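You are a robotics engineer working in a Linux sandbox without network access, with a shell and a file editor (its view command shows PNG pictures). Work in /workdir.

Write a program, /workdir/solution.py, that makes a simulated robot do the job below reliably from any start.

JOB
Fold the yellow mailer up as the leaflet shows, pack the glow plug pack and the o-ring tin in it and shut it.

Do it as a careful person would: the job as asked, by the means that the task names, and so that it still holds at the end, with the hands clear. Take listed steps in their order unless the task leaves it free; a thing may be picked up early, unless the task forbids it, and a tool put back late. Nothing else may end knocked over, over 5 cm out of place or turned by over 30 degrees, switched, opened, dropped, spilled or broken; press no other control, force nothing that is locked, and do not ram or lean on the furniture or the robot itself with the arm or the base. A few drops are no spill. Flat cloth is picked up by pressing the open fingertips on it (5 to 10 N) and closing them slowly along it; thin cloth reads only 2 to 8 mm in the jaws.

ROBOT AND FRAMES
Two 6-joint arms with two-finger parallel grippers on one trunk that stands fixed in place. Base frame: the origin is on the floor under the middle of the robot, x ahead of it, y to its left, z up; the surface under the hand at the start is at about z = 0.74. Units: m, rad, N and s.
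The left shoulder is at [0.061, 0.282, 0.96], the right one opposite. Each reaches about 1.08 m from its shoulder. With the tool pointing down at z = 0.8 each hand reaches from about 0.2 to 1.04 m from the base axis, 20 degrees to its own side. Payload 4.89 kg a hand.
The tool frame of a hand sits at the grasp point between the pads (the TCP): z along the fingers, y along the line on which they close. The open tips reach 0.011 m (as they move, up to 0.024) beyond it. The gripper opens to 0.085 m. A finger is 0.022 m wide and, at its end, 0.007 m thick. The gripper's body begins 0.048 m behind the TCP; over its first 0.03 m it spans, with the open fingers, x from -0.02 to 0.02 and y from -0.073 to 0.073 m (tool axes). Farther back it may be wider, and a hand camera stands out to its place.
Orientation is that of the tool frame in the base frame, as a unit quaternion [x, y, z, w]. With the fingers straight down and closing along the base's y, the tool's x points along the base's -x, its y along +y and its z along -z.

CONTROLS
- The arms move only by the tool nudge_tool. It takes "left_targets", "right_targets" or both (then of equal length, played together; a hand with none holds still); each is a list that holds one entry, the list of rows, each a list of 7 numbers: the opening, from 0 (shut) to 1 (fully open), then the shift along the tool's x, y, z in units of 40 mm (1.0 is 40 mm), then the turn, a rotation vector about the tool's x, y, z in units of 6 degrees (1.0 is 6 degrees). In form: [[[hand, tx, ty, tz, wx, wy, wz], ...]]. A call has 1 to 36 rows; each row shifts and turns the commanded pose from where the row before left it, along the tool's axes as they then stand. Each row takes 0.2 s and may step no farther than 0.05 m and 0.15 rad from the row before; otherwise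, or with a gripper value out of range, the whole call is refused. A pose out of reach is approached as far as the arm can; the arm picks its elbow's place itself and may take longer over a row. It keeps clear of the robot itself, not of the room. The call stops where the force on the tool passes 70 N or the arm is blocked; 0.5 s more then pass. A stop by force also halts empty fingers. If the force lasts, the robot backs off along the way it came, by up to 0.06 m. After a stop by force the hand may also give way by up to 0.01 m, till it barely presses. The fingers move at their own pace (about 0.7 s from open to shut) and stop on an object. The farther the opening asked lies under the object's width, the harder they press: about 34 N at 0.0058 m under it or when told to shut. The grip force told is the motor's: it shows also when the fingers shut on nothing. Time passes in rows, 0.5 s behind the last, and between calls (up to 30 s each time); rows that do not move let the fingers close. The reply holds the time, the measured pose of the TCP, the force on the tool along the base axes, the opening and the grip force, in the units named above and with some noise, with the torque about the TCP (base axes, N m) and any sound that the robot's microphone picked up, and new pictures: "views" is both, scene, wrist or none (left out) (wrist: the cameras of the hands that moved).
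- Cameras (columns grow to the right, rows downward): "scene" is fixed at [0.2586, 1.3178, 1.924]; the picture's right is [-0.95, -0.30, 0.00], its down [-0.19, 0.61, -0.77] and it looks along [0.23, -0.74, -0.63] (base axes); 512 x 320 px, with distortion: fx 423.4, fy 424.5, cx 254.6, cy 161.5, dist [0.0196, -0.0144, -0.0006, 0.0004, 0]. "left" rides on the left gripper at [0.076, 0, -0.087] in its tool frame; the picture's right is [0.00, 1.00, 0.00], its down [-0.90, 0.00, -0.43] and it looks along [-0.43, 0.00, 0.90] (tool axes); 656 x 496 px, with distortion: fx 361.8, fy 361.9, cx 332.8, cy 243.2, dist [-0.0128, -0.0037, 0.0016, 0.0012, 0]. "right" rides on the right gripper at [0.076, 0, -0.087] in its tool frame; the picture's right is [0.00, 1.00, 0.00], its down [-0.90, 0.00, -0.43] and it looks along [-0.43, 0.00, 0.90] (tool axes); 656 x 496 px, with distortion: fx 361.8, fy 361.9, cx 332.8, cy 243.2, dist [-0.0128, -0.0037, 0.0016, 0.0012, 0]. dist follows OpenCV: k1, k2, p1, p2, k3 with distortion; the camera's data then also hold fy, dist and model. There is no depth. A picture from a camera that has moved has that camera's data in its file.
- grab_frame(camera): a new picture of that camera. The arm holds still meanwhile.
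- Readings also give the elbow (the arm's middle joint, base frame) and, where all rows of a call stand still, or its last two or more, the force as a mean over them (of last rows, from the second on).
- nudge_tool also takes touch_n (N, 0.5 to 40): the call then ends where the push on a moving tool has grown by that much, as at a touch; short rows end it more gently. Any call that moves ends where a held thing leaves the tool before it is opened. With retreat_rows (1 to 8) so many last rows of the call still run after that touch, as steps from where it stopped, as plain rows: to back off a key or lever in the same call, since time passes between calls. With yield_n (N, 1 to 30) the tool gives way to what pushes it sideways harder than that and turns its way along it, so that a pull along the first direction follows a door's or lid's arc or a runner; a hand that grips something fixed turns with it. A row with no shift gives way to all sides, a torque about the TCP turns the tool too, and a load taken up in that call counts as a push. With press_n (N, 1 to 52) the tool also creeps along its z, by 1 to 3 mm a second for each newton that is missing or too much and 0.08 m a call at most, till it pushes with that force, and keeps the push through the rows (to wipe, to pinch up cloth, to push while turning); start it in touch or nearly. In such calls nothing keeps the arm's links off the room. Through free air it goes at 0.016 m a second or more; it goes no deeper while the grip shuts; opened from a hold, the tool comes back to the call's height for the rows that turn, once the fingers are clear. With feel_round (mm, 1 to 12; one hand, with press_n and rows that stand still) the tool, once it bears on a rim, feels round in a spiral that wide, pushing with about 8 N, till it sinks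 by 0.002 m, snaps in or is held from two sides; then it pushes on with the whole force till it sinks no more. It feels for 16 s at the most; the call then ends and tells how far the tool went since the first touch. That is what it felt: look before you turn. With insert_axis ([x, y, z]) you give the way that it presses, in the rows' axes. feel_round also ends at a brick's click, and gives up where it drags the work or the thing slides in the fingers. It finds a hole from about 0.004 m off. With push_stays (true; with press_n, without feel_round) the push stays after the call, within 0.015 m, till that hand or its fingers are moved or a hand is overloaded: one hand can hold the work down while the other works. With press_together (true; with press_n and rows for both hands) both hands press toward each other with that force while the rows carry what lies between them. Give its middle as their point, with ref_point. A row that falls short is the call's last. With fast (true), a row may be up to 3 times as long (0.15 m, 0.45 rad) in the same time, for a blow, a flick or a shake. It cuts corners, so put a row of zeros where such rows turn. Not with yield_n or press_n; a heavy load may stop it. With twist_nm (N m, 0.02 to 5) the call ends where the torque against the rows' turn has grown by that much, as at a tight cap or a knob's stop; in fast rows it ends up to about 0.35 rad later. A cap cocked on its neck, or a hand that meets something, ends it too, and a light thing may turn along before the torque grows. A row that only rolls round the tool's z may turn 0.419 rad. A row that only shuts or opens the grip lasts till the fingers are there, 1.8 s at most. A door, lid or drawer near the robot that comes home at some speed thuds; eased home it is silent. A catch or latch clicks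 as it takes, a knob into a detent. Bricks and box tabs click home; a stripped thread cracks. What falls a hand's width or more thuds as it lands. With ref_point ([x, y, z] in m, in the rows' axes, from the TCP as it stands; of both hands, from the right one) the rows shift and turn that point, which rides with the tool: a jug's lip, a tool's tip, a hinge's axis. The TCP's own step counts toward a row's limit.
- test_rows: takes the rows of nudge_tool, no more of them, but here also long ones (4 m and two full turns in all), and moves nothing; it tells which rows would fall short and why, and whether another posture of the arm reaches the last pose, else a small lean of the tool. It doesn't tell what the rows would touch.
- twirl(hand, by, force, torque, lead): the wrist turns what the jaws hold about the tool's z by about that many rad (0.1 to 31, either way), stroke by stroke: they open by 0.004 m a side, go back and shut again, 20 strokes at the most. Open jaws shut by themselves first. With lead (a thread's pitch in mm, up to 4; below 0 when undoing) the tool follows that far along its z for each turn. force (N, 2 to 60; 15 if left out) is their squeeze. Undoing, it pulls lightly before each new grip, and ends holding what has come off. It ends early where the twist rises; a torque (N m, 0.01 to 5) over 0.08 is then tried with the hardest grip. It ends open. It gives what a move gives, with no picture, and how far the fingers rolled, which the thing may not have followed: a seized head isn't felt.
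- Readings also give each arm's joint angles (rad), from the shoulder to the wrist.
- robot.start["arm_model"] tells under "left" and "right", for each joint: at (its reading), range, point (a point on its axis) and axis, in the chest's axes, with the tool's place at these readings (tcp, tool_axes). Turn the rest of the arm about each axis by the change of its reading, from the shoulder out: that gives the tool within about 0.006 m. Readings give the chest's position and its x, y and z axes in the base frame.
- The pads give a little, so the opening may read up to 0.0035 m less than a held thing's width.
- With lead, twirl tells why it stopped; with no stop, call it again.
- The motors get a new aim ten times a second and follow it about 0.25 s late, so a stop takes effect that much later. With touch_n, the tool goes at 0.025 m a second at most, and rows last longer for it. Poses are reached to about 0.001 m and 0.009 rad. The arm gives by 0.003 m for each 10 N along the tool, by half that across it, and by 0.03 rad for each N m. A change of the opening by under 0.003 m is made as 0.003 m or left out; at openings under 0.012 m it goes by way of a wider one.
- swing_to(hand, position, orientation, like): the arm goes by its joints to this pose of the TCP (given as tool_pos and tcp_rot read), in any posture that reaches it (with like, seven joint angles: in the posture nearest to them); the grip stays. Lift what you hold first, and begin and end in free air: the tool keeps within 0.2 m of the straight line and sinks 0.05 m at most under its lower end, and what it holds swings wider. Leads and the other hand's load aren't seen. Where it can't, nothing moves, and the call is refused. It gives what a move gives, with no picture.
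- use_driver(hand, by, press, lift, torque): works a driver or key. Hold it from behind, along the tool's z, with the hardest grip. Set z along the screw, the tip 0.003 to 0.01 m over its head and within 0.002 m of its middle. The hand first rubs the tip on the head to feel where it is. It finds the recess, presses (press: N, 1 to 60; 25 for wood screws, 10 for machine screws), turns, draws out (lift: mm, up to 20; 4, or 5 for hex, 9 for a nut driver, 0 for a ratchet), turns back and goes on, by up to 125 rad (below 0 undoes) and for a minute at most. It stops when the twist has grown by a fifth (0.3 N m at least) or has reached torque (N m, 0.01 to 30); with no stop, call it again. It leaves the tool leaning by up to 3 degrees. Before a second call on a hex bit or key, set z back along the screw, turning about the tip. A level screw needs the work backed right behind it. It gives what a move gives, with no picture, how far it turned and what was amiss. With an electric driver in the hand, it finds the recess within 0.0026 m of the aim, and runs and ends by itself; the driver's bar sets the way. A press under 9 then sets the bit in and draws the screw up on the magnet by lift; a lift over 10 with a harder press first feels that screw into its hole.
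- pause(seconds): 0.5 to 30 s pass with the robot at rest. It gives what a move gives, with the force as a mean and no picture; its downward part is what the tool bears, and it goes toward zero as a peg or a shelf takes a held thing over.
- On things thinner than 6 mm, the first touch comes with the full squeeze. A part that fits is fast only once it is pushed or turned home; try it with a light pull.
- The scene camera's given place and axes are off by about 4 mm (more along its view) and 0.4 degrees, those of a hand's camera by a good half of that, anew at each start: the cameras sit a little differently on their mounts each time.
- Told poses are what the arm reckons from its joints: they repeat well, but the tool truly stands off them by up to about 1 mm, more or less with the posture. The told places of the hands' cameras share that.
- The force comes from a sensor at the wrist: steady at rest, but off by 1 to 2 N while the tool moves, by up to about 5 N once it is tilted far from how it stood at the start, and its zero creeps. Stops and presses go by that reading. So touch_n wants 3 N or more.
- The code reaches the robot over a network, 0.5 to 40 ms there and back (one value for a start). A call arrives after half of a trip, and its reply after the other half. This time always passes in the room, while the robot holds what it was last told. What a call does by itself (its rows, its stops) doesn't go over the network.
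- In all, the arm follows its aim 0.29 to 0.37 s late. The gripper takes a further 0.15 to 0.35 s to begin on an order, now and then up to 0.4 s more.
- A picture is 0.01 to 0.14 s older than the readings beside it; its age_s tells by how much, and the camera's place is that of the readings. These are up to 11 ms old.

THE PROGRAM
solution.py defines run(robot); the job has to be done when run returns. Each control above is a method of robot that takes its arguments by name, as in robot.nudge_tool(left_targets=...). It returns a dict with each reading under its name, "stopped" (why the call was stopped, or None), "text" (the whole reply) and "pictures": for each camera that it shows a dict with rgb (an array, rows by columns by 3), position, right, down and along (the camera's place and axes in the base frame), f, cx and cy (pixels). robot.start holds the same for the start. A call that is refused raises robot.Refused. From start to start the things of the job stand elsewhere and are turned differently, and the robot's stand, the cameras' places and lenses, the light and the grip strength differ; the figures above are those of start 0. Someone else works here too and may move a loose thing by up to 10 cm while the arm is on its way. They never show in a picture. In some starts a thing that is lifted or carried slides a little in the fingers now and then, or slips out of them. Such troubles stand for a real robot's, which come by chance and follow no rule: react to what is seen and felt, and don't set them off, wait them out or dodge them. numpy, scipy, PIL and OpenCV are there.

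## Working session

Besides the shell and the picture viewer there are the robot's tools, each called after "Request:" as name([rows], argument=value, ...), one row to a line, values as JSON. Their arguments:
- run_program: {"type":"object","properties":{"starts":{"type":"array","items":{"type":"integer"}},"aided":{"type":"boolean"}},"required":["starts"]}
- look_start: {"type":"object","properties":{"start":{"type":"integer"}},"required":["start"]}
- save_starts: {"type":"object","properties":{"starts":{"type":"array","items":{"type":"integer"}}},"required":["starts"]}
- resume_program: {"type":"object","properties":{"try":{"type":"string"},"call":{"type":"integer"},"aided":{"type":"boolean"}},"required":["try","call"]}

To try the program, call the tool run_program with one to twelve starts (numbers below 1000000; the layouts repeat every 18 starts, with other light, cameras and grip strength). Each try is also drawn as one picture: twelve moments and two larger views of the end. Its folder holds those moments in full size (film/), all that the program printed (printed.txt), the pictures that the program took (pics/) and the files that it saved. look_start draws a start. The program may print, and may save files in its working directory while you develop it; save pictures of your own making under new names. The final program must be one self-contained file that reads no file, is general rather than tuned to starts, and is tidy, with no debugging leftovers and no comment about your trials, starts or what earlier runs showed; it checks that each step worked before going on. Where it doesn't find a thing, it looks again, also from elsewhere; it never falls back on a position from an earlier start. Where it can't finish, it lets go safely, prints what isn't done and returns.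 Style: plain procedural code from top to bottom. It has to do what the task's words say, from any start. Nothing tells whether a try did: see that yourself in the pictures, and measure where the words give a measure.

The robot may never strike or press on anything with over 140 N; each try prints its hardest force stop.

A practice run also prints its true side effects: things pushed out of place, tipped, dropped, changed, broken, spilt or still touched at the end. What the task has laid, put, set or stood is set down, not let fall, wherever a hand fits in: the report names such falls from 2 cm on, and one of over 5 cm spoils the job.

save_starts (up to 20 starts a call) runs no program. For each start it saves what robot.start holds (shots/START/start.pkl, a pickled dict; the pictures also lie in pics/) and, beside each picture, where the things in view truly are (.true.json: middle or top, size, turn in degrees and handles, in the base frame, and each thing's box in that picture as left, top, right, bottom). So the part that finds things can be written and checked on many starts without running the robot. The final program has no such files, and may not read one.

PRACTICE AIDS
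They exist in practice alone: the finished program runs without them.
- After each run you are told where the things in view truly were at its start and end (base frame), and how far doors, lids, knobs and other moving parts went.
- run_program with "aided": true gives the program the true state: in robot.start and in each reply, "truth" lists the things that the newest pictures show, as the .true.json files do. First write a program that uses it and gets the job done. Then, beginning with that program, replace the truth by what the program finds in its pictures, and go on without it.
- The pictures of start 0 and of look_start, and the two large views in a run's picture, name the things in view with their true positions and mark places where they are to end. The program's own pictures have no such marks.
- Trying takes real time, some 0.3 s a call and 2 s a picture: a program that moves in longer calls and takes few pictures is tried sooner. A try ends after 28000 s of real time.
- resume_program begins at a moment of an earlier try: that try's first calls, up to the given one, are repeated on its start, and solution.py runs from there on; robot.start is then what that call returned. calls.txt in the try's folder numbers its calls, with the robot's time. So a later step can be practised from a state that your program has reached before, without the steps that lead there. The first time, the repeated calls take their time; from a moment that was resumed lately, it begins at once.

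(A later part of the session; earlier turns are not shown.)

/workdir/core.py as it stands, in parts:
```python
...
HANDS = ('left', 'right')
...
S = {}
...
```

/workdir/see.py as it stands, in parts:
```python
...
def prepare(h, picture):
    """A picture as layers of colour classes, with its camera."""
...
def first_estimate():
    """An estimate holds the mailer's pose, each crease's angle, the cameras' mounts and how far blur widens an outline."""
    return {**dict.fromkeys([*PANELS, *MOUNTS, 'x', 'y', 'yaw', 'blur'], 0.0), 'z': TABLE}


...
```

```bash
cd /workdir && python -c "
from PIL import Image
import glob
fs=['002_left','003_right','005_left','006_right']
ims=[Image.open(f'runs/069_start146/pics/{f}.png').convert('RGB') for f in fs]
W,H=ims[0].size
m=Image.new('RGB',(2*W,2*H))
for i,im in enumerate(ims): m.paste(im,((i%2)*W,(i//2)*H))
m.save('tmp/m.png')
"; cat tmp/fu.py
```

```text
import sys,glob,pickle,time
exec(open('/workdir/core.py').read()+open('/workdir/see.py').read()+open('/workdir/dev.py').read())
neg=[]
for f in sorted(glob.glob('/workdir/runs/*/k*inside.pkl')+glob.glob('/workdir/runs/*/k*item.pkl')+glob.glob('/workdir/runs/*/k*lost.pkl')):
    d=pickle.load(open(f,'rb'))
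    if d['est'].get(('wall',1),0)<80: continue
    S['est']=d['est']; mailer_frame(); S['ALL']=d['truth']
    shots=[prepare(s['hand'],{**s['pic'],'rgb':cv2.imdecode(s['pic']['rgb'],1)}) for s in (d['shots'] if 'lost' in f else d['shots'][-1:])]
    local = (GRID - [S['est']['x'], S['est']['y']]) @ turn([0, 0, S['est']['yaw']])[:2, :2]
    S['edge']=round((S['est']['x']-105)/50)*50
    near = np.all(np.abs(local) < [300, 90], 2) & (GRID[..., 0] > S['edge'] + 10)
    top=37 if 'inside' in f else 17
    r=[round(float((distance_to(from_above(s, top, 'grey')[0] * near < 0.5)).max()),1) for s in shots]
    if d['truth'].get('o-ring tin',{}).get('tilt',0)>90:
        p=find_upturned_tin(shots,top)
        print('flipped',f[14:],r,None if p is None else in_frame(p)[:2],true_item('o-ring tin'))
    else: neg.append((max(r),f[14:]))
print(len(neg),sorted(neg)[-12:])
```

View /workdir/tmp/m.png

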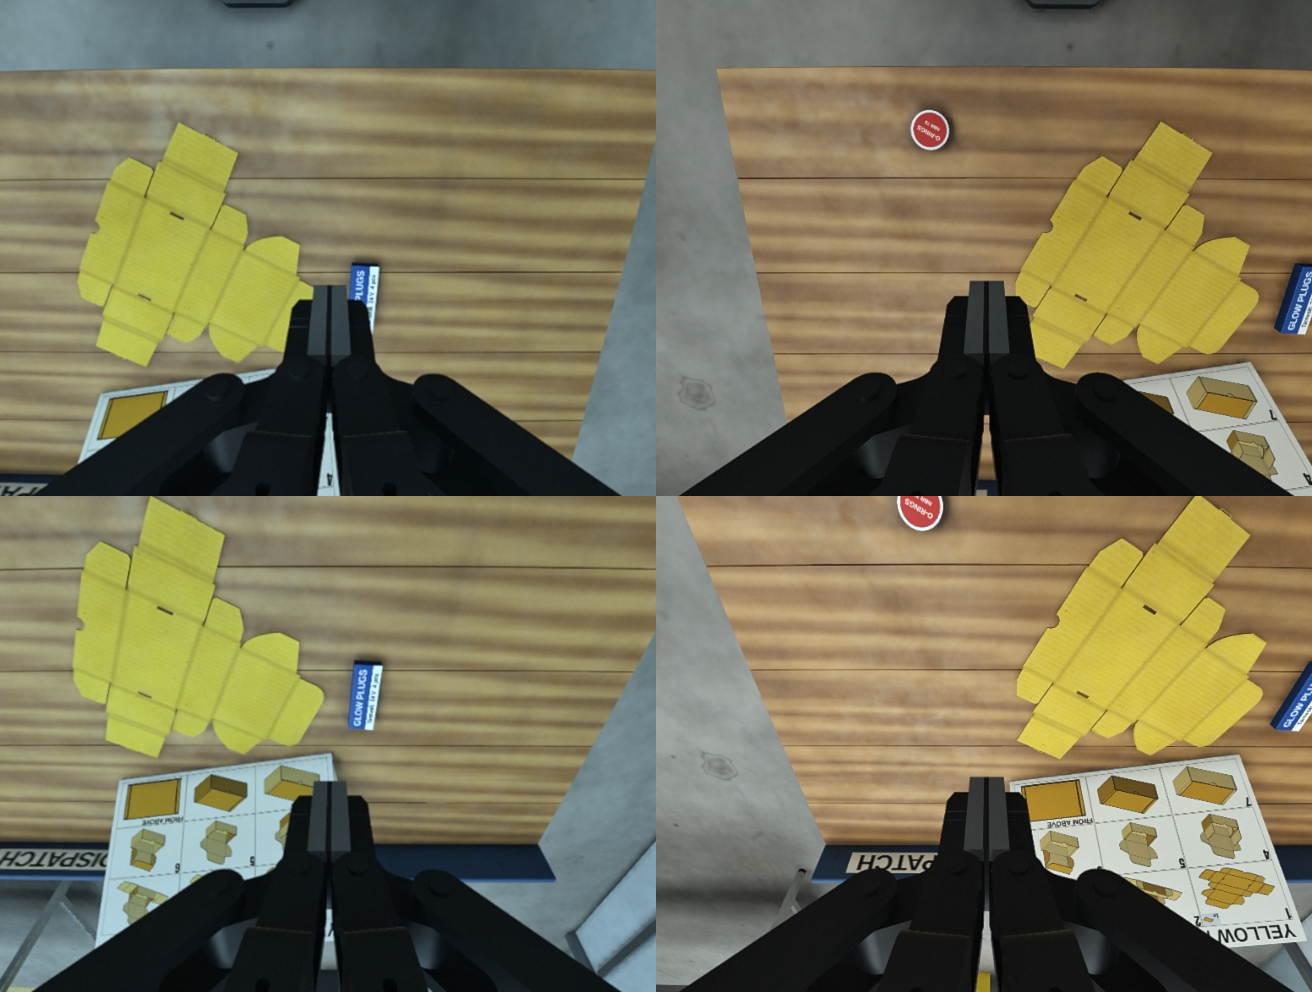

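```bash
cd /workdir && cat > tmp/ld.py <<'EOF'
import sys,glob,pickle,time,json,os
exec(open('/workdir/core.py').read()+open('/workdir/see.py').read()+open('/workdir/dev.py').read())
from PIL import Image
def load(f):
    j=json.load(open(f[:-4]+'.json'))
    j['rgb']=np.array(Image.open(f).convert('RGB'))
    return j
EOF
cat runs/069_start146/pics/002_left.json; echo; ls shots | wc -l; ls shots | tr '\n' ' '; echo; ls runs | wc -l
cat > tmp/c1.py <<'EOF'
exec(open('/workdir/tmp/ld.py').read())
S['est']=first_estimate()
tiles=[]
for f in ['002_left','003_right']:
    p=load(f'/workdir/runs/069_start146/pics/{f}.png')
    p.setdefault('f',p.get('fx'))
    s=prepare(f.split('_')[1],p)
    im=np.zeros_like(p['rgb']); im[s['card']]=(255,255,0); im[s['wood']]=(140,70,20); im[s['red']]=(255,0,0); im[s['blue']]=(0,0,255)
    tiles.append(im)
Image.fromarray(np.hstack(tiles)).save('/workdir/tmp/m.png')
EOF
python tmp/c1.py
```

```text
{"position": [0.5799, 0.2288, 1.2791], "right": [0.0024, 1.0, 0.0044], "down": [0.9526, -0.0037, 0.3041], "along": [0.3041, 0.0035, -0.9526], "f": 361.8, "cx": 332.8, "cy": 243.2, "fy": 361.9, "dist": [-0.0128, -0.0037, 0.0016, 0.0012, 0], "model": "radial", "age_s": 0.037}
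18
0 1 10 11 12 13 14 15 16 17 2 3 4 5 6 7 8 9 
136
```

View /workdir/tmp/m.png

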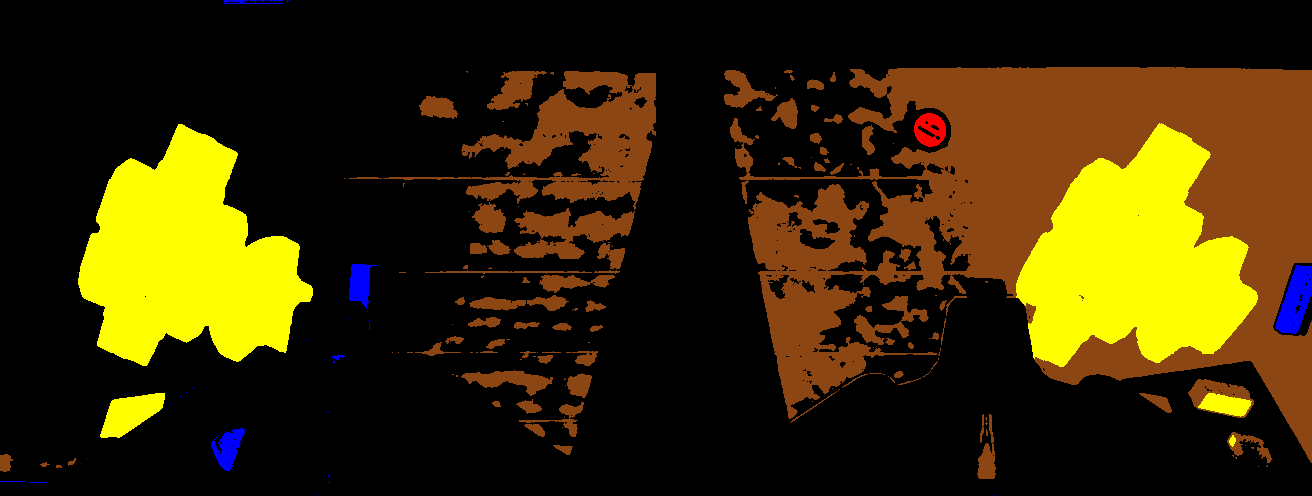

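```bash
cd /workdir && cat > tmp/c1.py <<'EOF'
exec(open('/workdir/tmp/ld.py').read())
np.set_printoptions(precision=2)
S['est']=first_estimate()
for f in ['002_left','003_right']:
    p=load(f'/workdir/runs/069_start146/pics/{f}.png')
    s=prepare(f.split('_')[1],p)
    rgb=s['rgb']; log=np.log(rgb+2)
    for (u,v) in [(50,100),(150,100),(300,100),(450,100),(600,100),(150,230),(450,230),(550,230),(100,30),(500,30),(325,320),(330,400)]:
        c=rgb[v-4:v+5,u-4:u+5].mean((0,1)); l=np.log(c+2)
        print(f,(u,v),c,np.array([l[0]-l[1],l[1]-l[2]]),s['wood'][v-4:v+5,u-4:u+5].mean(), s['card'][v-4:v+5,u-4:u+5].mean())
    print(s['wood'].mean())
EOF
python tmp/c1.py
```

```text
002_left (50, 100) [125.19 121.08 104.13] [0.03 0.15] 0.0 0.0
002_left (150, 100) [151.12 149.88 126.28] [0.01 0.17] 0.0 0.0
002_left (300, 100) [150.16 145.56 115.12] [0.03 0.23] 0.0 0.0
002_left (450, 100) [117.42 103.67  74.61] [0.12 0.32] 0.4444444444444444 0.0
002_left (600, 100) [144.71 133.77  94.28] [0.08 0.34] 0.08641975308641975 0.0
002_left (150, 230) [174.69 179.38  70.68] [-0.03  0.91] 0.0 1.0
002_left (450, 230) [146.88 136.79  97.36] [0.07 0.33] 0.0 0.0
002_left (550, 230) [127.41 113.07  78.51] [0.12 0.36] 1.0 0.0
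002_left (100, 30) [114.46 137.57 144.19] [-0.18 -0.05] 0.0 0.0
002_left (500, 30) [76.27 91.46 94.27] [-0.18 -0.03] 0.0 0.0
002_left (325, 320) [38.73 49.93 54.76] [-0.24 -0.09] 0.0 0.0
002_left (330, 400) [ 8.19 12.61 15.07] [-0.36 -0.16] 0.0 0.0
0.08058676730920535
003_right (50, 100) [122.48 127.26 123.9 ] [-0.04  0.03] 0.0 0.0
003_right (150, 100) [149.41 127.52  97.87] [0.16 0.26] 0.0 0.0
003_right (300, 100) [115.    90.9   65.51] [0.23 0.32] 1.0 0.0
003_right (450, 100) [126.79  99.77  68.89] [0.24 0.36] 1.0 0.0
003_right (600, 100) [138.34 111.27  73.1 ] [0.21 0.41] 1.0 0.0
003_right (150, 230) [144.38 119.85  90.95] [0.18 0.27] 0.4567901234567901 0.0
003_right (450, 230) [178.62 159.2   56.64] [0.11 1.01] 0.0 1.0
003_right (550, 230) [109.22  84.58  51.13] [0.25 0.49] 1.0 0.0
003_right (100, 30) [116.84 121.18 117.44] [-0.04  0.03] 0.0 0.0
003_right (500, 30) [85.7  86.87 82.31] [-0.01  0.05] 0.0 0.0
003_right (325, 320) [40.91 44.68 45.24] [-0.08 -0.01] 0.0 0.0
003_right (330, 400) [8.22 9.24 9.86] [-0.1  -0.05] 0.0 0.0
0.3103025422895358
```

Request:
save_starts(starts=[2000,2001,2002,2003,2004,2005,2006,2007,2008,2009,2010,2011,2012,2013,2014,2015,2016,2017,2018,2019])

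```text
shots/2000: start.pkl, pics/000_scene.true.json, pics/000_right.true.json, pics/000_left.true.json
shots/2001: start.pkl, pics/000_scene.true.json, pics/000_right.true.json, pics/000_left.true.json
shots/2002: start.pkl, pics/000_scene.true.json, pics/000_right.true.json, pics/000_left.true.json
shots/2003: start.pkl, pics/000_scene.true.json, pics/000_right.true.json, pics/000_left.true.json
shots/2004: start.pkl, pics/000_scene.true.json, pics/000_right.true.json, pics/000_left.true.json
shots/2005: start.pkl, pics/000_scene.true.json, pics/000_right.true.json, pics/000_left.true.json
shots/2006: start.pkl, pics/000_scene.true.json, pics/000_right.true.json, pics/000_left.true.json
shots/2007: start.pkl, pics/000_scene.true.json, pics/000_right.true.json, pics/000_left.true.json
shots/2008: start.pkl, pics/000_scene.true.json, pics/000_right.true.json, pics/000_left.true.json
shots/2009: start.pkl, pics/000_scene.true.json, pics/000_right.true.json, pics/000_left.true.json
shots/2010: start.pkl, pics/000_scene.true.json, pics/000_right.true.json, pics/000_left.true.json
shots/2011: start.pkl, pics/000_scene.true.json, pics/000_right.true.json, pics/000_left.true.json
shots/2012: start.pkl, pics/000_scene.true.json, pics/000_right.true.json, pics/000_left.true.json
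shots/2013: start.pkl, pics/000_scene.true.json, pics/000_right.true.json, pics/000_left.true.json
shots/2014: start.pkl, pics/000_scene.true.json, pics/000_right.true.json, pics/000_left.true.json
shots/2015: start.pkl, pics/000_scene.true.json, pics/000_right.true.json, pics/000_left.true.json
shots/2016: start.pkl, pics/000_scene.true.json, pics/000_right.true.json, pics/000_left.true.json
shots/2017: start.pkl, pics/000_scene.true.json, pics/000_right.true.json, pics/000_left.true.json
shots/2018: start.pkl, pics/000_scene.true.json, pics/000_right.true.json, pics/000_left.true.json
shots/2019: start.pkl, pics/000_scene.true.json, pics/000_right.true.json, pics/000_left.true.json
```

```bash
cd /workdir && for d in runs/*; do if [ -f $d/pics/002_left.png ] && [ -f $d/pics/003_right.png ] && [ -f $d/pics/005_left.png ]; then echo -n "${d#runs/}($(ls $d/pics/*.png | wc -l)) "; fi; done; echo; nproc; free -g | head -2; df -h . | tail -1
```

```text
059_start124(81) 059_start125(69) 059_start126(63) 059_start127(65) 059_start128(108) 059_start129(65) 059_start130(63) 059_start131(63) 059_start132(61) 059_start133(63) 059_start134(65) 059_start138(71) 068_start128(73) 068_start131(63) 069_start135(65) 069_start136(65) 069_start137(65) 069_start139(69) 069_start140(73) 069_start141(71) 069_start142(73) 069_start146(11) 069_start156(65) 069_start900001(65) 
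2
               total        used        free      shared  buff/cache   available
Mem:               3           0           3           0           0           3
/dev/vda        252G  3.9G   78G   5% /
```

Request:
save_starts(starts=[2020,2021,2022,2023,2024,2025,2026,2027,2028,2029,2030,2031,2032,2033,2034,2035,2036,2037,2038,2039])

```text
shots/2020: start.pkl, pics/000_scene.true.json, pics/000_right.true.json, pics/000_left.true.json
shots/2021: start.pkl, pics/000_scene.true.json, pics/000_right.true.json, pics/000_left.true.json
shots/2022: start.pkl, pics/000_scene.true.json, pics/000_right.true.json, pics/000_left.true.json
shots/2023: start.pkl, pics/000_scene.true.json, pics/000_right.true.json, pics/000_left.true.json
shots/2024: start.pkl, pics/000_scene.true.json, pics/000_right.true.json, pics/000_left.true.json
shots/2025: start.pkl, pics/000_scene.true.json, pics/000_right.true.json, pics/000_left.true.json
shots/2026: start.pkl, pics/000_scene.true.json, pics/000_right.true.json, pics/000_left.true.json
shots/2027: start.pkl, pics/000_scene.true.json, pics/000_right.true.json, pics/000_left.true.json
shots/2028: start.pkl, pics/000_scene.true.json, pics/000_right.true.json, pics/000_left.true.json
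shots/2029: start.pkl, pics/000_scene.true.json, pics/000_right.true.json, pics/000_left.true.json
shots/2030: start.pkl, pics/000_scene.true.json, pics/000_right.true.json, pics/000_left.true.json
shots/2031: start.pkl, pics/000_scene.true.json, pics/000_right.true.json, pics/000_left.true.json
shots/2032: start.pkl, pics/000_scene.true.json, pics/000_right.true.json, pics/000_left.true.json
shots/2033: start.pkl, pics/000_scene.true.json, pics/000_right.true.json, pics/000_left.true.json
shots/2034: start.pkl, pics/000_scene.true.json, pics/000_right.true.json, pics/000_left.true.json
shots/2035: start.pkl, pics/000_scene.true.json, pics/000_right.true.json, pics/000_left.true.json
shots/2036: start.pkl, pics/000_scene.true.json, pics/000_right.true.json, pics/000_left.true.json
shots/2037: start.pkl, pics/000_scene.true.json, pics/000_right.true.json, pics/000_left.true.json
shots/2038: start.pkl, pics/000_scene.true.json, pics/000_right.true.json, pics/000_left.true.json
shots/2039: start.pkl, pics/000_scene.true.json, pics/000_right.true.json, pics/000_left.true.json
```

Request:
save_starts(starts=[2040,2041,2042,2043,2044,2045,2046,2047,2048,2049,2050,2051,2052,2053,2054,2055,2056,2057,2058,2059])

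```text
shots/2040: start.pkl, pics/000_scene.true.json, pics/000_right.true.json, pics/000_left.true.json
shots/2041: start.pkl, pics/000_scene.true.json, pics/000_right.true.json, pics/000_left.true.json
shots/2042: start.pkl, pics/000_scene.true.json, pics/000_right.true.json, pics/000_left.true.json
shots/2043: start.pkl, pics/000_scene.true.json, pics/000_right.true.json, pics/000_left.true.json
shots/2044: start.pkl, pics/000_scene.true.json, pics/000_right.true.json, pics/000_left.true.json
shots/2045: start.pkl, pics/000_scene.true.json, pics/000_right.true.json, pics/000_left.true.json
shots/2046: start.pkl, pics/000_scene.true.json, pics/000_right.true.json, pics/000_left.true.json
shots/2047: start.pkl, pics/000_scene.true.json, pics/000_right.true.json, pics/000_left.true.json
shots/2048: start.pkl, pics/000_scene.true.json, pics/000_right.true.json, pics/000_left.true.json
shots/2049: start.pkl, pics/000_scene.true.json, pics/000_right.true.json, pics/000_left.true.json
shots/2050: start.pkl, pics/000_scene.true.json, pics/000_right.true.json, pics/000_left.true.json
shots/2051: start.pkl, pics/000_scene.true.json, pics/000_right.true.json, pics/000_left.true.json
shots/2052: start.pkl, pics/000_scene.true.json, pics/000_right.true.json, pics/000_left.true.json
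shots/2053: start.pkl, pics/000_scene.true.json, pics/000_right.true.json, pics/000_left.true.json
shots/2054: start.pkl, pics/000_scene.true.json, pics/000_right.true.json, pics/000_left.true.json
shots/2055: start.pkl, pics/000_scene.true.json, pics/000_right.true.json, pics/000_left.true.json
shots/2056: start.pkl, pics/000_scene.true.json, pics/000_right.true.json, pics/000_left.true.json
shots/2057: start.pkl, pics/000_scene.true.json, pics/000_right.true.json, pics/000_left.true.json
shots/2058: start.pkl, pics/000_scene.true.json, pics/000_right.true.json, pics/000_left.true.json
shots/2059: start.pkl, pics/000_scene.true.json, pics/000_right.true.json, pics/000_left.true.json
```

```bash
cd /workdir && for d in runs/*; do n=$(ls $d/pics/*.png 2>/dev/null | wc -l); k=$(ls $d/k*.pkl 2>/dev/null | wc -l); if [ $n -gt 30 ] || [ $k -gt 10 ]; then echo -n "${d#runs/}($n,$k) "; fi; done; echo; python - <<'EOF'
from PIL import Image
import glob
fs=[f'shots/{s}/pics/000_{h}.png' for s in range(2000,2018) for h in ('left','right')]
m=Image.new('RGB',(6*246,6*186))
for i,f in enumerate(fs): m.paste(Image.open(f).convert('RGB').resize((246,186)),((i%6)*246,(i//6)*186))
m.save('tmp/m.png')
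EOF
```

```text
028_start13(0,18) 029_start13(0,28) 030_start15(0,25) 030_start2(0,27) 032_start0(0,29) 032_start1(0,35) 032_start3(0,19) 032_start5(0,29) 032_start6(0,22) 032_start9(0,35) 041_start21(0,20) 041_start23(0,20) 041_start25(0,20) 041_start28(0,20) 041_start29(0,22) 041_start30(0,20) 044_start23(0,25) 044_start25(0,25) 044_start28(0,25) 045_start40(0,45) 045_start44(0,27) 045_start47(0,27) 045_start48(0,35) 045_start49(0,25) 045_start50(0,32) 045_start52(0,27) 045_start53(0,30) 046_start44(0,14) 047_start44(0,14) 049_start103(0,19) 055_start120(0,30) 059_start124(81,0) 059_start125(69,0) 059_start126(63,0) 059_start127(65,0) 059_start128(108,0) 059_start129(65,0) 059_start130(63,0) 059_start131(63,0) 059_start132(61,0) 059_start133(63,0) 059_start134(65,0) 059_start138(71,0) 060_start132(79,45) 061_start132(49,31) 062_start132(53,35) 063_start132(49,33) 064_start132(53,35) 065_start132(49,33) 066_start132(65,36) 067_start131(83,50) 068_start128(73,0) 068_start131(63,0) 069_start135(65,0) 069_start136(65,0) 069_start137(65,0) 069_start139(69,0) 069_start140(73,0) 069_start141(71,0) 069_start142(73,0) 069_start143(71,0) 069_start150(59,0) 069_start156(65,0) 069_start900001(65,0) 
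```

View /workdir/tmp/m.png

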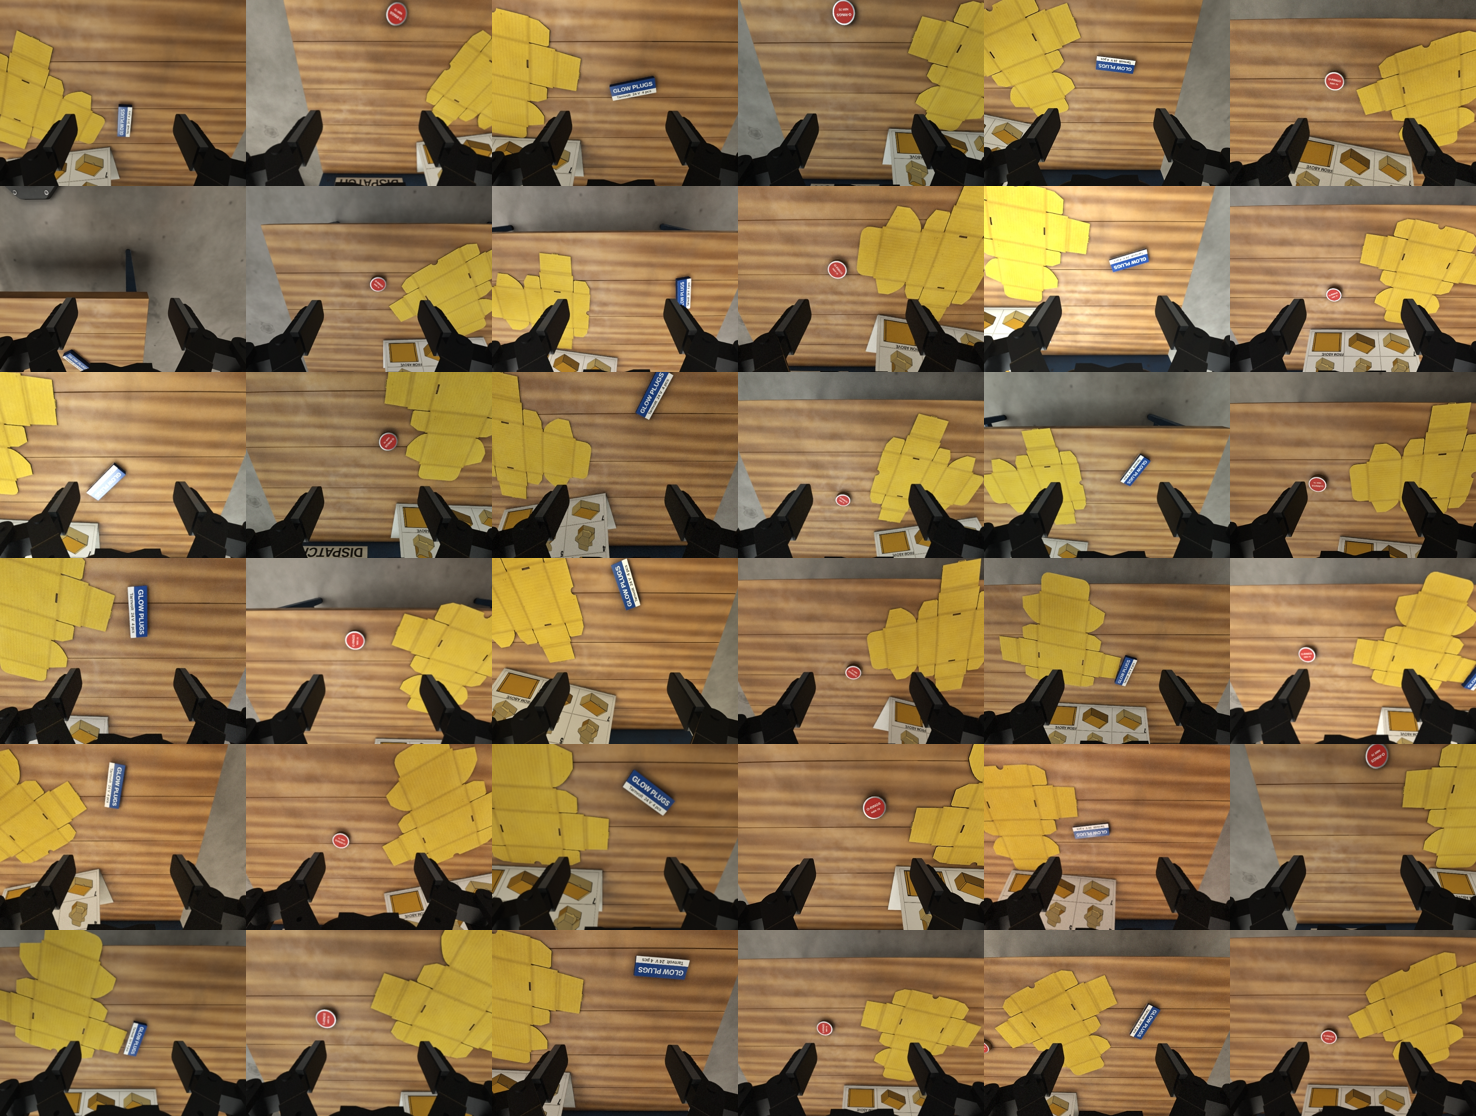

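```bash
cd /workdir && cat >> tmp/ld.py <<'EOF'
def overviews():
    """start -> list of (hand, picture) of the first two overviews"""
    out={}
    for d in sorted(glob.glob('/workdir/runs/*')):
        st=int(d.split('start')[1].split('_')[0])
        k=glob.glob(d+'/k*_edge.pkl')
        if k:
            out[st]=('k',k[0])
        else:
            fs=[f for f in sorted(glob.glob(d+'/pics/*.png')) if '/000_' not in f][:4]
            if len(fs)==4 and int(os.path.basename(fs[0])[:3])<6 and abs(json.load(open(fs[0][:-4]+'.json'))['position'][2]-1.279)<0.01: out[st]=('p',fs)
    return out
def get(entry):
    if entry[0]=='k':
        return [(s['hand'],{**s['pic'],'rgb':cv2.imdecode(s['pic']['rgb'],1)}) for s in pickle.load(open(entry[1],'rb'))['shots']]
    return [(f[:-4].split('_')[-1],load(f)) for f in entry[1]]
EOF
cat > tmp/c2.py <<'EOF'
exec(open('/workdir/tmp/ld.py').read())
np.set_printoptions(precision=2,linewidth=200)
S['est']=first_estimate()
rows=[];tags=[]
for st,e in overviews().items():
    for h,p in get(e)[:2]:
        s=prepare(h,p); rgb=s['rgb']; log=np.log(rgb+2)
        ch=np.dstack([log[...,0]-log[...,1],log[...,1]-log[...,2]])
        cx,cy,f=p['cx'],p['cy'],p['f']
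        pad=(slice(int(cy+.14*f),int(cy+.28*f)),slice(int(cx-.04*f),int(cx+.04*f)))
        floor=(slice(5,45),slice(60,600))
        tab=np.zeros(s['card'].shape,bool); tab[130:270,130:520]=True
        wood=tab&(cv2.dilate(s['card'].astype(np.uint8),np.ones((9,9)))==0)
        rows.append([*np.median(ch[pad].reshape(-1,2),0),*np.median(ch[floor].reshape(-1,2),0),*np.median(ch[s['card']],0),*np.median(ch[wood],0),np.median(rgb[pad][...,1]),np.median(rgb[floor][...,1]),np.median(rgb[s['card']][:,0])])
        tags.append((st,h))
R=np.array(rows); print(len(R))
print('cols pad floor card wood | bright')
print('mean',R.mean(0)); print('std ',R.std(0)); print('min ',R.min(0)); print('max ',R.max(0))
for n,c in (('pad',0),('floor',2),('card',4)):
    D=R[:,:8]-np.tile(R[:,c:c+2],4)
    print(n,'mean',D.mean(0),'std',D.std(0),'range',np.ptp(D,axis=0))
o=np.argsort(R[:,2]+R[:,3])
for i in [*o[:5],*o[-5:]]: print(tags[i],R[i])
EOF
python tmp/c2.py
```

```text
96
cols pad floor card wood | bright
mean [  0.01   0.05   0.09   0.17   0.17   1.     0.26   0.39  60.91 110.5  202.55]
std  [ 0.04  0.03  0.06  0.09  0.03  0.03  0.04  0.05  7.13 11.67 15.67]
min  [ -0.23  -0.08  -0.17  -0.04  -0.03   0.86   0.07   0.29  39.57  79.97 160.64]
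max  [  0.1    0.12   0.22   0.4    0.24   1.07   0.34   0.49  75.14 141.89 237.58]
pad mean [0.   0.   0.08 0.11 0.16 0.95 0.25 0.34] std [0.   0.   0.05 0.09 0.02 0.03 0.02 0.04] range [0.   0.   0.2  0.33 0.06 0.14 0.09 0.15]
floor mean [-0.08 -0.11  0.    0.    0.08  0.84  0.17  0.23] std [0.05 0.09 0.   0.   0.05 0.08 0.05 0.09] range [0.2  0.33 0.   0.   0.21 0.33 0.2  0.34]
card mean [-0.16 -0.95 -0.08 -0.84  0.    0.    0.09 -0.61] std [0.02 0.03 0.05 0.08 0.   0.   0.02 0.04] range [0.06 0.14 0.21 0.33 0.   0.   0.07 0.14]
(146, 'left') [ -0.23  -0.08  -0.17  -0.04  -0.03   0.86   0.07   0.29  66.9  108.38 175.91]
(146, 'right') [ -0.08  -0.01  -0.03   0.03   0.11   0.95   0.18   0.3   54.5   95.44 181.72]
(131, 'right') [ -0.02   0.05  -0.     0.08   0.13   0.97   0.2    0.34  63.94 106.19 199.51]
(136, 'left') [ -0.01   0.05   0.02   0.07   0.13   0.94   0.23   0.35  66.61 107.09 199.34]
(133, 'right') [ -0.08  -0.    -0.     0.09   0.1    0.95   0.18   0.33  65.71 132.93 215.29]
(139, 'right') [  0.02   0.07   0.19   0.36   0.2    1.05   0.26   0.38  52.67 122.33 187.68]
(48, 'right') [  0.02   0.07   0.18   0.37   0.19   1.04   0.26   0.39  56.11 122.58 202.82]
(125, 'left') [  0.02   0.06   0.18   0.4    0.19   1.03   0.29   0.43  71.71 121.28 221.26]
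(49, 'left') [  0.04   0.06   0.19   0.4    0.19   1.02   0.31   0.45  59.08 111.59 199.05]
(49, 'right') [  0.04   0.07   0.19   0.4    0.21   1.04   0.28   0.39  54.93 120.72 201.91]
```

```bash
cd /workdir && cat > tmp/c3.py <<'EOF'
exec(open('/workdir/tmp/ld.py').read())
np.set_printoptions(precision=2,linewidth=200)
S['est']=first_estimate()
for d in ['069_start146','059_start133','069_start139']:
  for h in HANDS:
    print(d,h)
    for f in sorted(glob.glob(f'/workdir/runs/{d}/pics/*_{h}.png'))[0::(1 if '146' in d else 3)]:
        p=load(f); s=prepare(h,p); rgb=s['rgb']; log=np.log(rgb+2)
        ch=np.dstack([log[...,0]-log[...,1],log[...,1]-log[...,2]])
        cx,cy,ff=p['cx'],p['cy'],p['f']
        pad=(slice(int(cy+.14*ff),int(cy+.28*ff)),slice(int(cx-.04*ff),int(cx+.04*ff)))
        print(' ',os.path.basename(f)[:3],np.median(ch[pad].reshape(-1,2),0),np.median(rgb[pad][...,1]).round(),np.median(ch[s['card']],0), round(float(s['card'].mean()),2))
EOF
python tmp/c3.py
```

```text
069_start146 left
  000 [0.06 0.25] 126.0 [-0.02  0.87] 0.22
  002 [-0.23 -0.08] 67.0 [-0.03  0.86] 0.11
  005 [-0.19 -0.06] 59.0 [-0.04  0.84] 0.13
  009 [-0.19 -0.05] 61.0 [-0.05  0.83] 0.07
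  012 [-0.23 -0.09] 73.0 [-0.05  0.83] 0.07
069_start146 right
  000 [0.18 0.31] 146.0 [0.1  0.91] 0.11
  003 [-0.08 -0.01] 54.0 [0.11 0.95] 0.11
  006 [-0.04  0.02] 57.0 [0.1  0.93] 0.14
  010 [-0.05  0.01] 61.0 [0.1  0.93] 0.06
  013 [-0.07 -0.01] 55.0 [0.1  0.93] 0.07
059_start133 left
  000 [0.22 0.37] 127.0 [0.13 0.96] 0.09
  009 [0.11 0.16] 56.0 [0.13 0.97] 0.18
  020 [-0.02  0.05] 63.0 [0.13 0.96] 0.14
  046 [0.03 0.1 ] 57.0 [0.12 0.96] 0.15
  073 [0.11 0.16] 50.0 [0.13 0.98] 0.19
  112 [0.01 0.06] 49.0 [0.15 1.01] 0.18
  182 [-0.03  0.04] 46.0 [0.24 1.09] 0.14
  274 [0.18 0.36] 135.0 [0.57 1.4 ] 0.0
  291 [0.27 1.15] 85.0 [0.29 1.16] 0.3
  329 [-0.01  0.04] 48.0 [0.29 1.18] 0.08
  381 [-0.    0.05] 47.0 [0.15 1.15] 0.05
059_start133 right
  000 [0.17 0.32] 164.0 [0.11 0.96] 0.16
  010 [0.03 0.08] 99.0 [0.1  0.94] 0.21
  021 [-0.08  0.  ] 74.0 [0.09 0.93] 0.13
  030 [0.16 0.31] 159.0 [0.09 0.94] 0.01
  059 [-0.07  0.01] 73.0 [0.09 0.94] 0.16
  078 [-0.    0.07] 82.0 [0.09 0.94] 0.21
  136 [-0.06  0.01] 58.0 [0.21 1.02] 0.15
  222 [-0.06  0.02] 53.0 [0.23 1.06] 0.13
  296 [0.15 0.33] 177.0 [0.26 1.09] 0.0
  330 [-0.05  0.  ] 52.0 [0.24 1.08] 0.09
  382 [-0.05 -0.01] 50.0 [0.12 1.11] 0.05
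069_start139 left
  000 [0.31 0.43] 98.0 [0.19 1.04] 0.2
  009 [0.14 0.17] 51.0 [0.18 1.02] 0.23
  020 [0.02 0.07] 68.0 [0.17 1.  ] 0.15
  030 [-0.04 -0.08] 172.0 [0.16 1.  ] 0.2
  059 [0.02 0.06] 66.0 [0.17 1.  ] 0.16
  093 [0.01 0.06] 66.0 [0.17 1.  ] 0.16
  111 [0.02 0.05] 118.0 [0.17 0.99] 0.21
  166 [-0.    0.05] 44.0 [0.27 1.1 ] 0.15
  249 [0.01 0.05] 47.0 [0.32 1.17] 0.1
  293 [-0.04 -0.07] 185.0 [nan nan] 0.0
  326 [-0.    0.05] 45.0 [0.31 1.18] 0.08
  361 [-0.    0.04] 44.0 [0.33 1.21] 0.08
069_start139 right
  000 [0.26 0.4 ] 127.0 [0.22 1.07] 0.18
  010 [0.11 0.14] 76.0 [0.19 1.03] 0.2
  021 [0.02 0.07] 54.0 [0.19 1.04] 0.15
  047 [0.06 0.11] 48.0 [0.19 1.04] 0.14
  083 [0.02 0.07] 50.0 [0.19 1.05] 0.17
  108 [0.1  0.12] 72.0 [0.19 1.04] 0.21
  145 [0.03 0.07] 42.0 [0.21 1.07] 0.19
  213 [0.02 0.06] 43.0 [0.28 1.11] 0.14
  306 [0.04 0.09] 41.0 [0.32 1.2 ] 0.09
  327 [0.04 0.09] 40.0 [0.32 1.21] 0.09
  381 [0.04 0.09] 39.0 [0.34 1.23] 0.07
numpy/_core/fromnumeric.py:3860: RuntimeWarning: Mean of empty slice.
  return _methods._mean(a, axis=axis, dtype=dtype,
numpy/_core/_methods.py:136: RuntimeWarning: invalid value encountered in divide
  ret = um.true_divide(
```

```bash
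cd /workdir && cat > tmp/c4.py <<'EOF'
exec(open('/workdir/tmp/ld.py').read())
np.set_printoptions(precision=2,linewidth=200)
S['est']=first_estimate()
rows=[];tags=[]
for d in sorted(glob.glob('/workdir/shots/*')):
  for h in HANDS:
        p=load(f'{d}/pics/000_{h}.png'); s=prepare(h,p); rgb=s['rgb']; log=np.log(rgb+2)
        ch=np.dstack([log[...,0]-log[...,1],log[...,1]-log[...,2]])
        if s['card'].mean()<0.01: continue
        wood=np.zeros(s['card'].shape,bool); wood[150:290,130:520]=True; wood&=~s['card']
        rows.append([*np.median(ch[s['card']],0),*np.median(ch[wood],0),np.median(rgb[s['card']][:,0]),(rgb[s['card']][:,0]>250).mean(),s['wood'][wood].mean()]); tags.append((d[15:],h))
R=np.array(rows); print(len(R)); print(R.mean(0),R.std(0))
for c in (0,1,4,6):
    o=np.argsort(R[:,c]); print('col',c)
    for i in [*o[:4],*o[-4:]]: print(' ',tags[i],R[i])
EOF
python tmp/c4.py
```

```text
152
[  0.18   1.02   0.26   0.39 198.21   0.01   0.94] [ 0.04  0.04  0.03  0.04 17.4   0.08  0.08]
col 0
  ('2005', 'left') [  0.02   0.93   0.21   0.33 254.7    0.96   0.79]
  ('4', 'left') [  0.03   0.92   0.14   0.38 191.26   0.     0.77]
  ('2043', 'left') [  0.05   0.9    0.18   0.37 238.07   0.03   0.92]
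  ('2043', 'right') [  0.07   0.92   0.16   0.3  186.72   0.     0.52]
  ('2014', 'left') [  0.25   1.05   0.35   0.44 214.23   0.     0.92]
  ('2029', 'right') [  0.26   1.07   0.33   0.4  186.65   0.     0.96]
  ('7', 'right') [  0.28   1.1    0.33   0.4  183.48   0.     0.98]
  ('2031', 'left') [  0.31   1.15   0.4    0.47 185.44   0.     0.87]
col 1
  ('2043', 'left') [  0.05   0.9    0.18   0.37 238.07   0.03   0.92]
  ('2043', 'right') [  0.07   0.92   0.16   0.3  186.72   0.     0.52]
  ('4', 'left') [  0.03   0.92   0.14   0.38 191.26   0.     0.77]
  ('2005', 'left') [  0.02   0.93   0.21   0.33 254.7    0.96   0.79]
  ('2053', 'right') [  0.21   1.08   0.27   0.4  180.4    0.     0.94]
  ('2010', 'left') [  0.2    1.09   0.29   0.48 215.85   0.     1.  ]
  ('7', 'right') [  0.28   1.1    0.33   0.4  183.48   0.     0.98]
  ('2031', 'left') [  0.31   1.15   0.4    0.47 185.44   0.     0.87]
col 4
  ('2050', 'right') [  0.17   1.03   0.24   0.36 162.22   0.     0.94]
  ('2030', 'right') [  0.19   1.04   0.26   0.36 164.89   0.     0.96]
  ('13', 'right') [  0.21   1.05   0.28   0.39 165.38   0.     0.98]
  ('2042', 'right') [  0.19   1.05   0.25   0.37 165.57   0.     0.96]
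  ('0', 'left') [  0.17   0.98   0.27   0.4  235.74   0.     1.  ]
  ('2043', 'left') [  0.05   0.9    0.18   0.37 238.07   0.03   0.92]
  ('2006', 'left') [  0.13   0.94   0.22   0.35 238.87   0.06   0.94]
  ('2005', 'left') [  0.02   0.93   0.21   0.33 254.7    0.96   0.79]
col 6
  ('2043', 'right') [  0.07   0.92   0.16   0.3  186.72   0.     0.52]
  ('2026', 'left') [  0.18   0.98   0.25   0.36 224.13   0.     0.57]
  ('10', 'left') [  0.16   0.96   0.22   0.32 212.76   0.     0.57]
  ('2044', 'left') [  0.21   1.03   0.29   0.43 228.65   0.     0.62]
  ('2058', 'right') [  0.19   1.01   0.27   0.38 223.27   0.     1.  ]
  ('3', 'left') [  0.17   0.98   0.27   0.39 200.28   0.     1.  ]
  ('2055', 'right') [  0.22   1.07   0.29   0.42 188.63   0.     1.  ]
  ('9', 'left') [  0.19   1.     0.29   0.41 220.84   0.     1.  ]
```

```bash
cd /workdir && cat > tmp/c5.py <<'EOF'
exec(open('/workdir/tmp/ld.py').read())
S['est']=first_estimate()
O=overviews()
tiles=[]
for st in (125,49,139,131):
    h,p=get(O[st])[0]
    s=prepare(h,p)
    im=np.zeros_like(p['rgb']); im[s['card']]=(255,255,0); im[s['wood']]=(140,70,20); im[s['red']]=(255,0,0); im[s['blue']]=(0,0,255)
    tiles.append(cv2.resize(np.vstack([p['rgb'],im]),None,fx=.55,fy=.55,interpolation=cv2.INTER_AREA))
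Image.fromarray(np.hstack(tiles)).save('/workdir/tmp/m.png')
EOF
python tmp/c5.py
```

```text
(no output)
```

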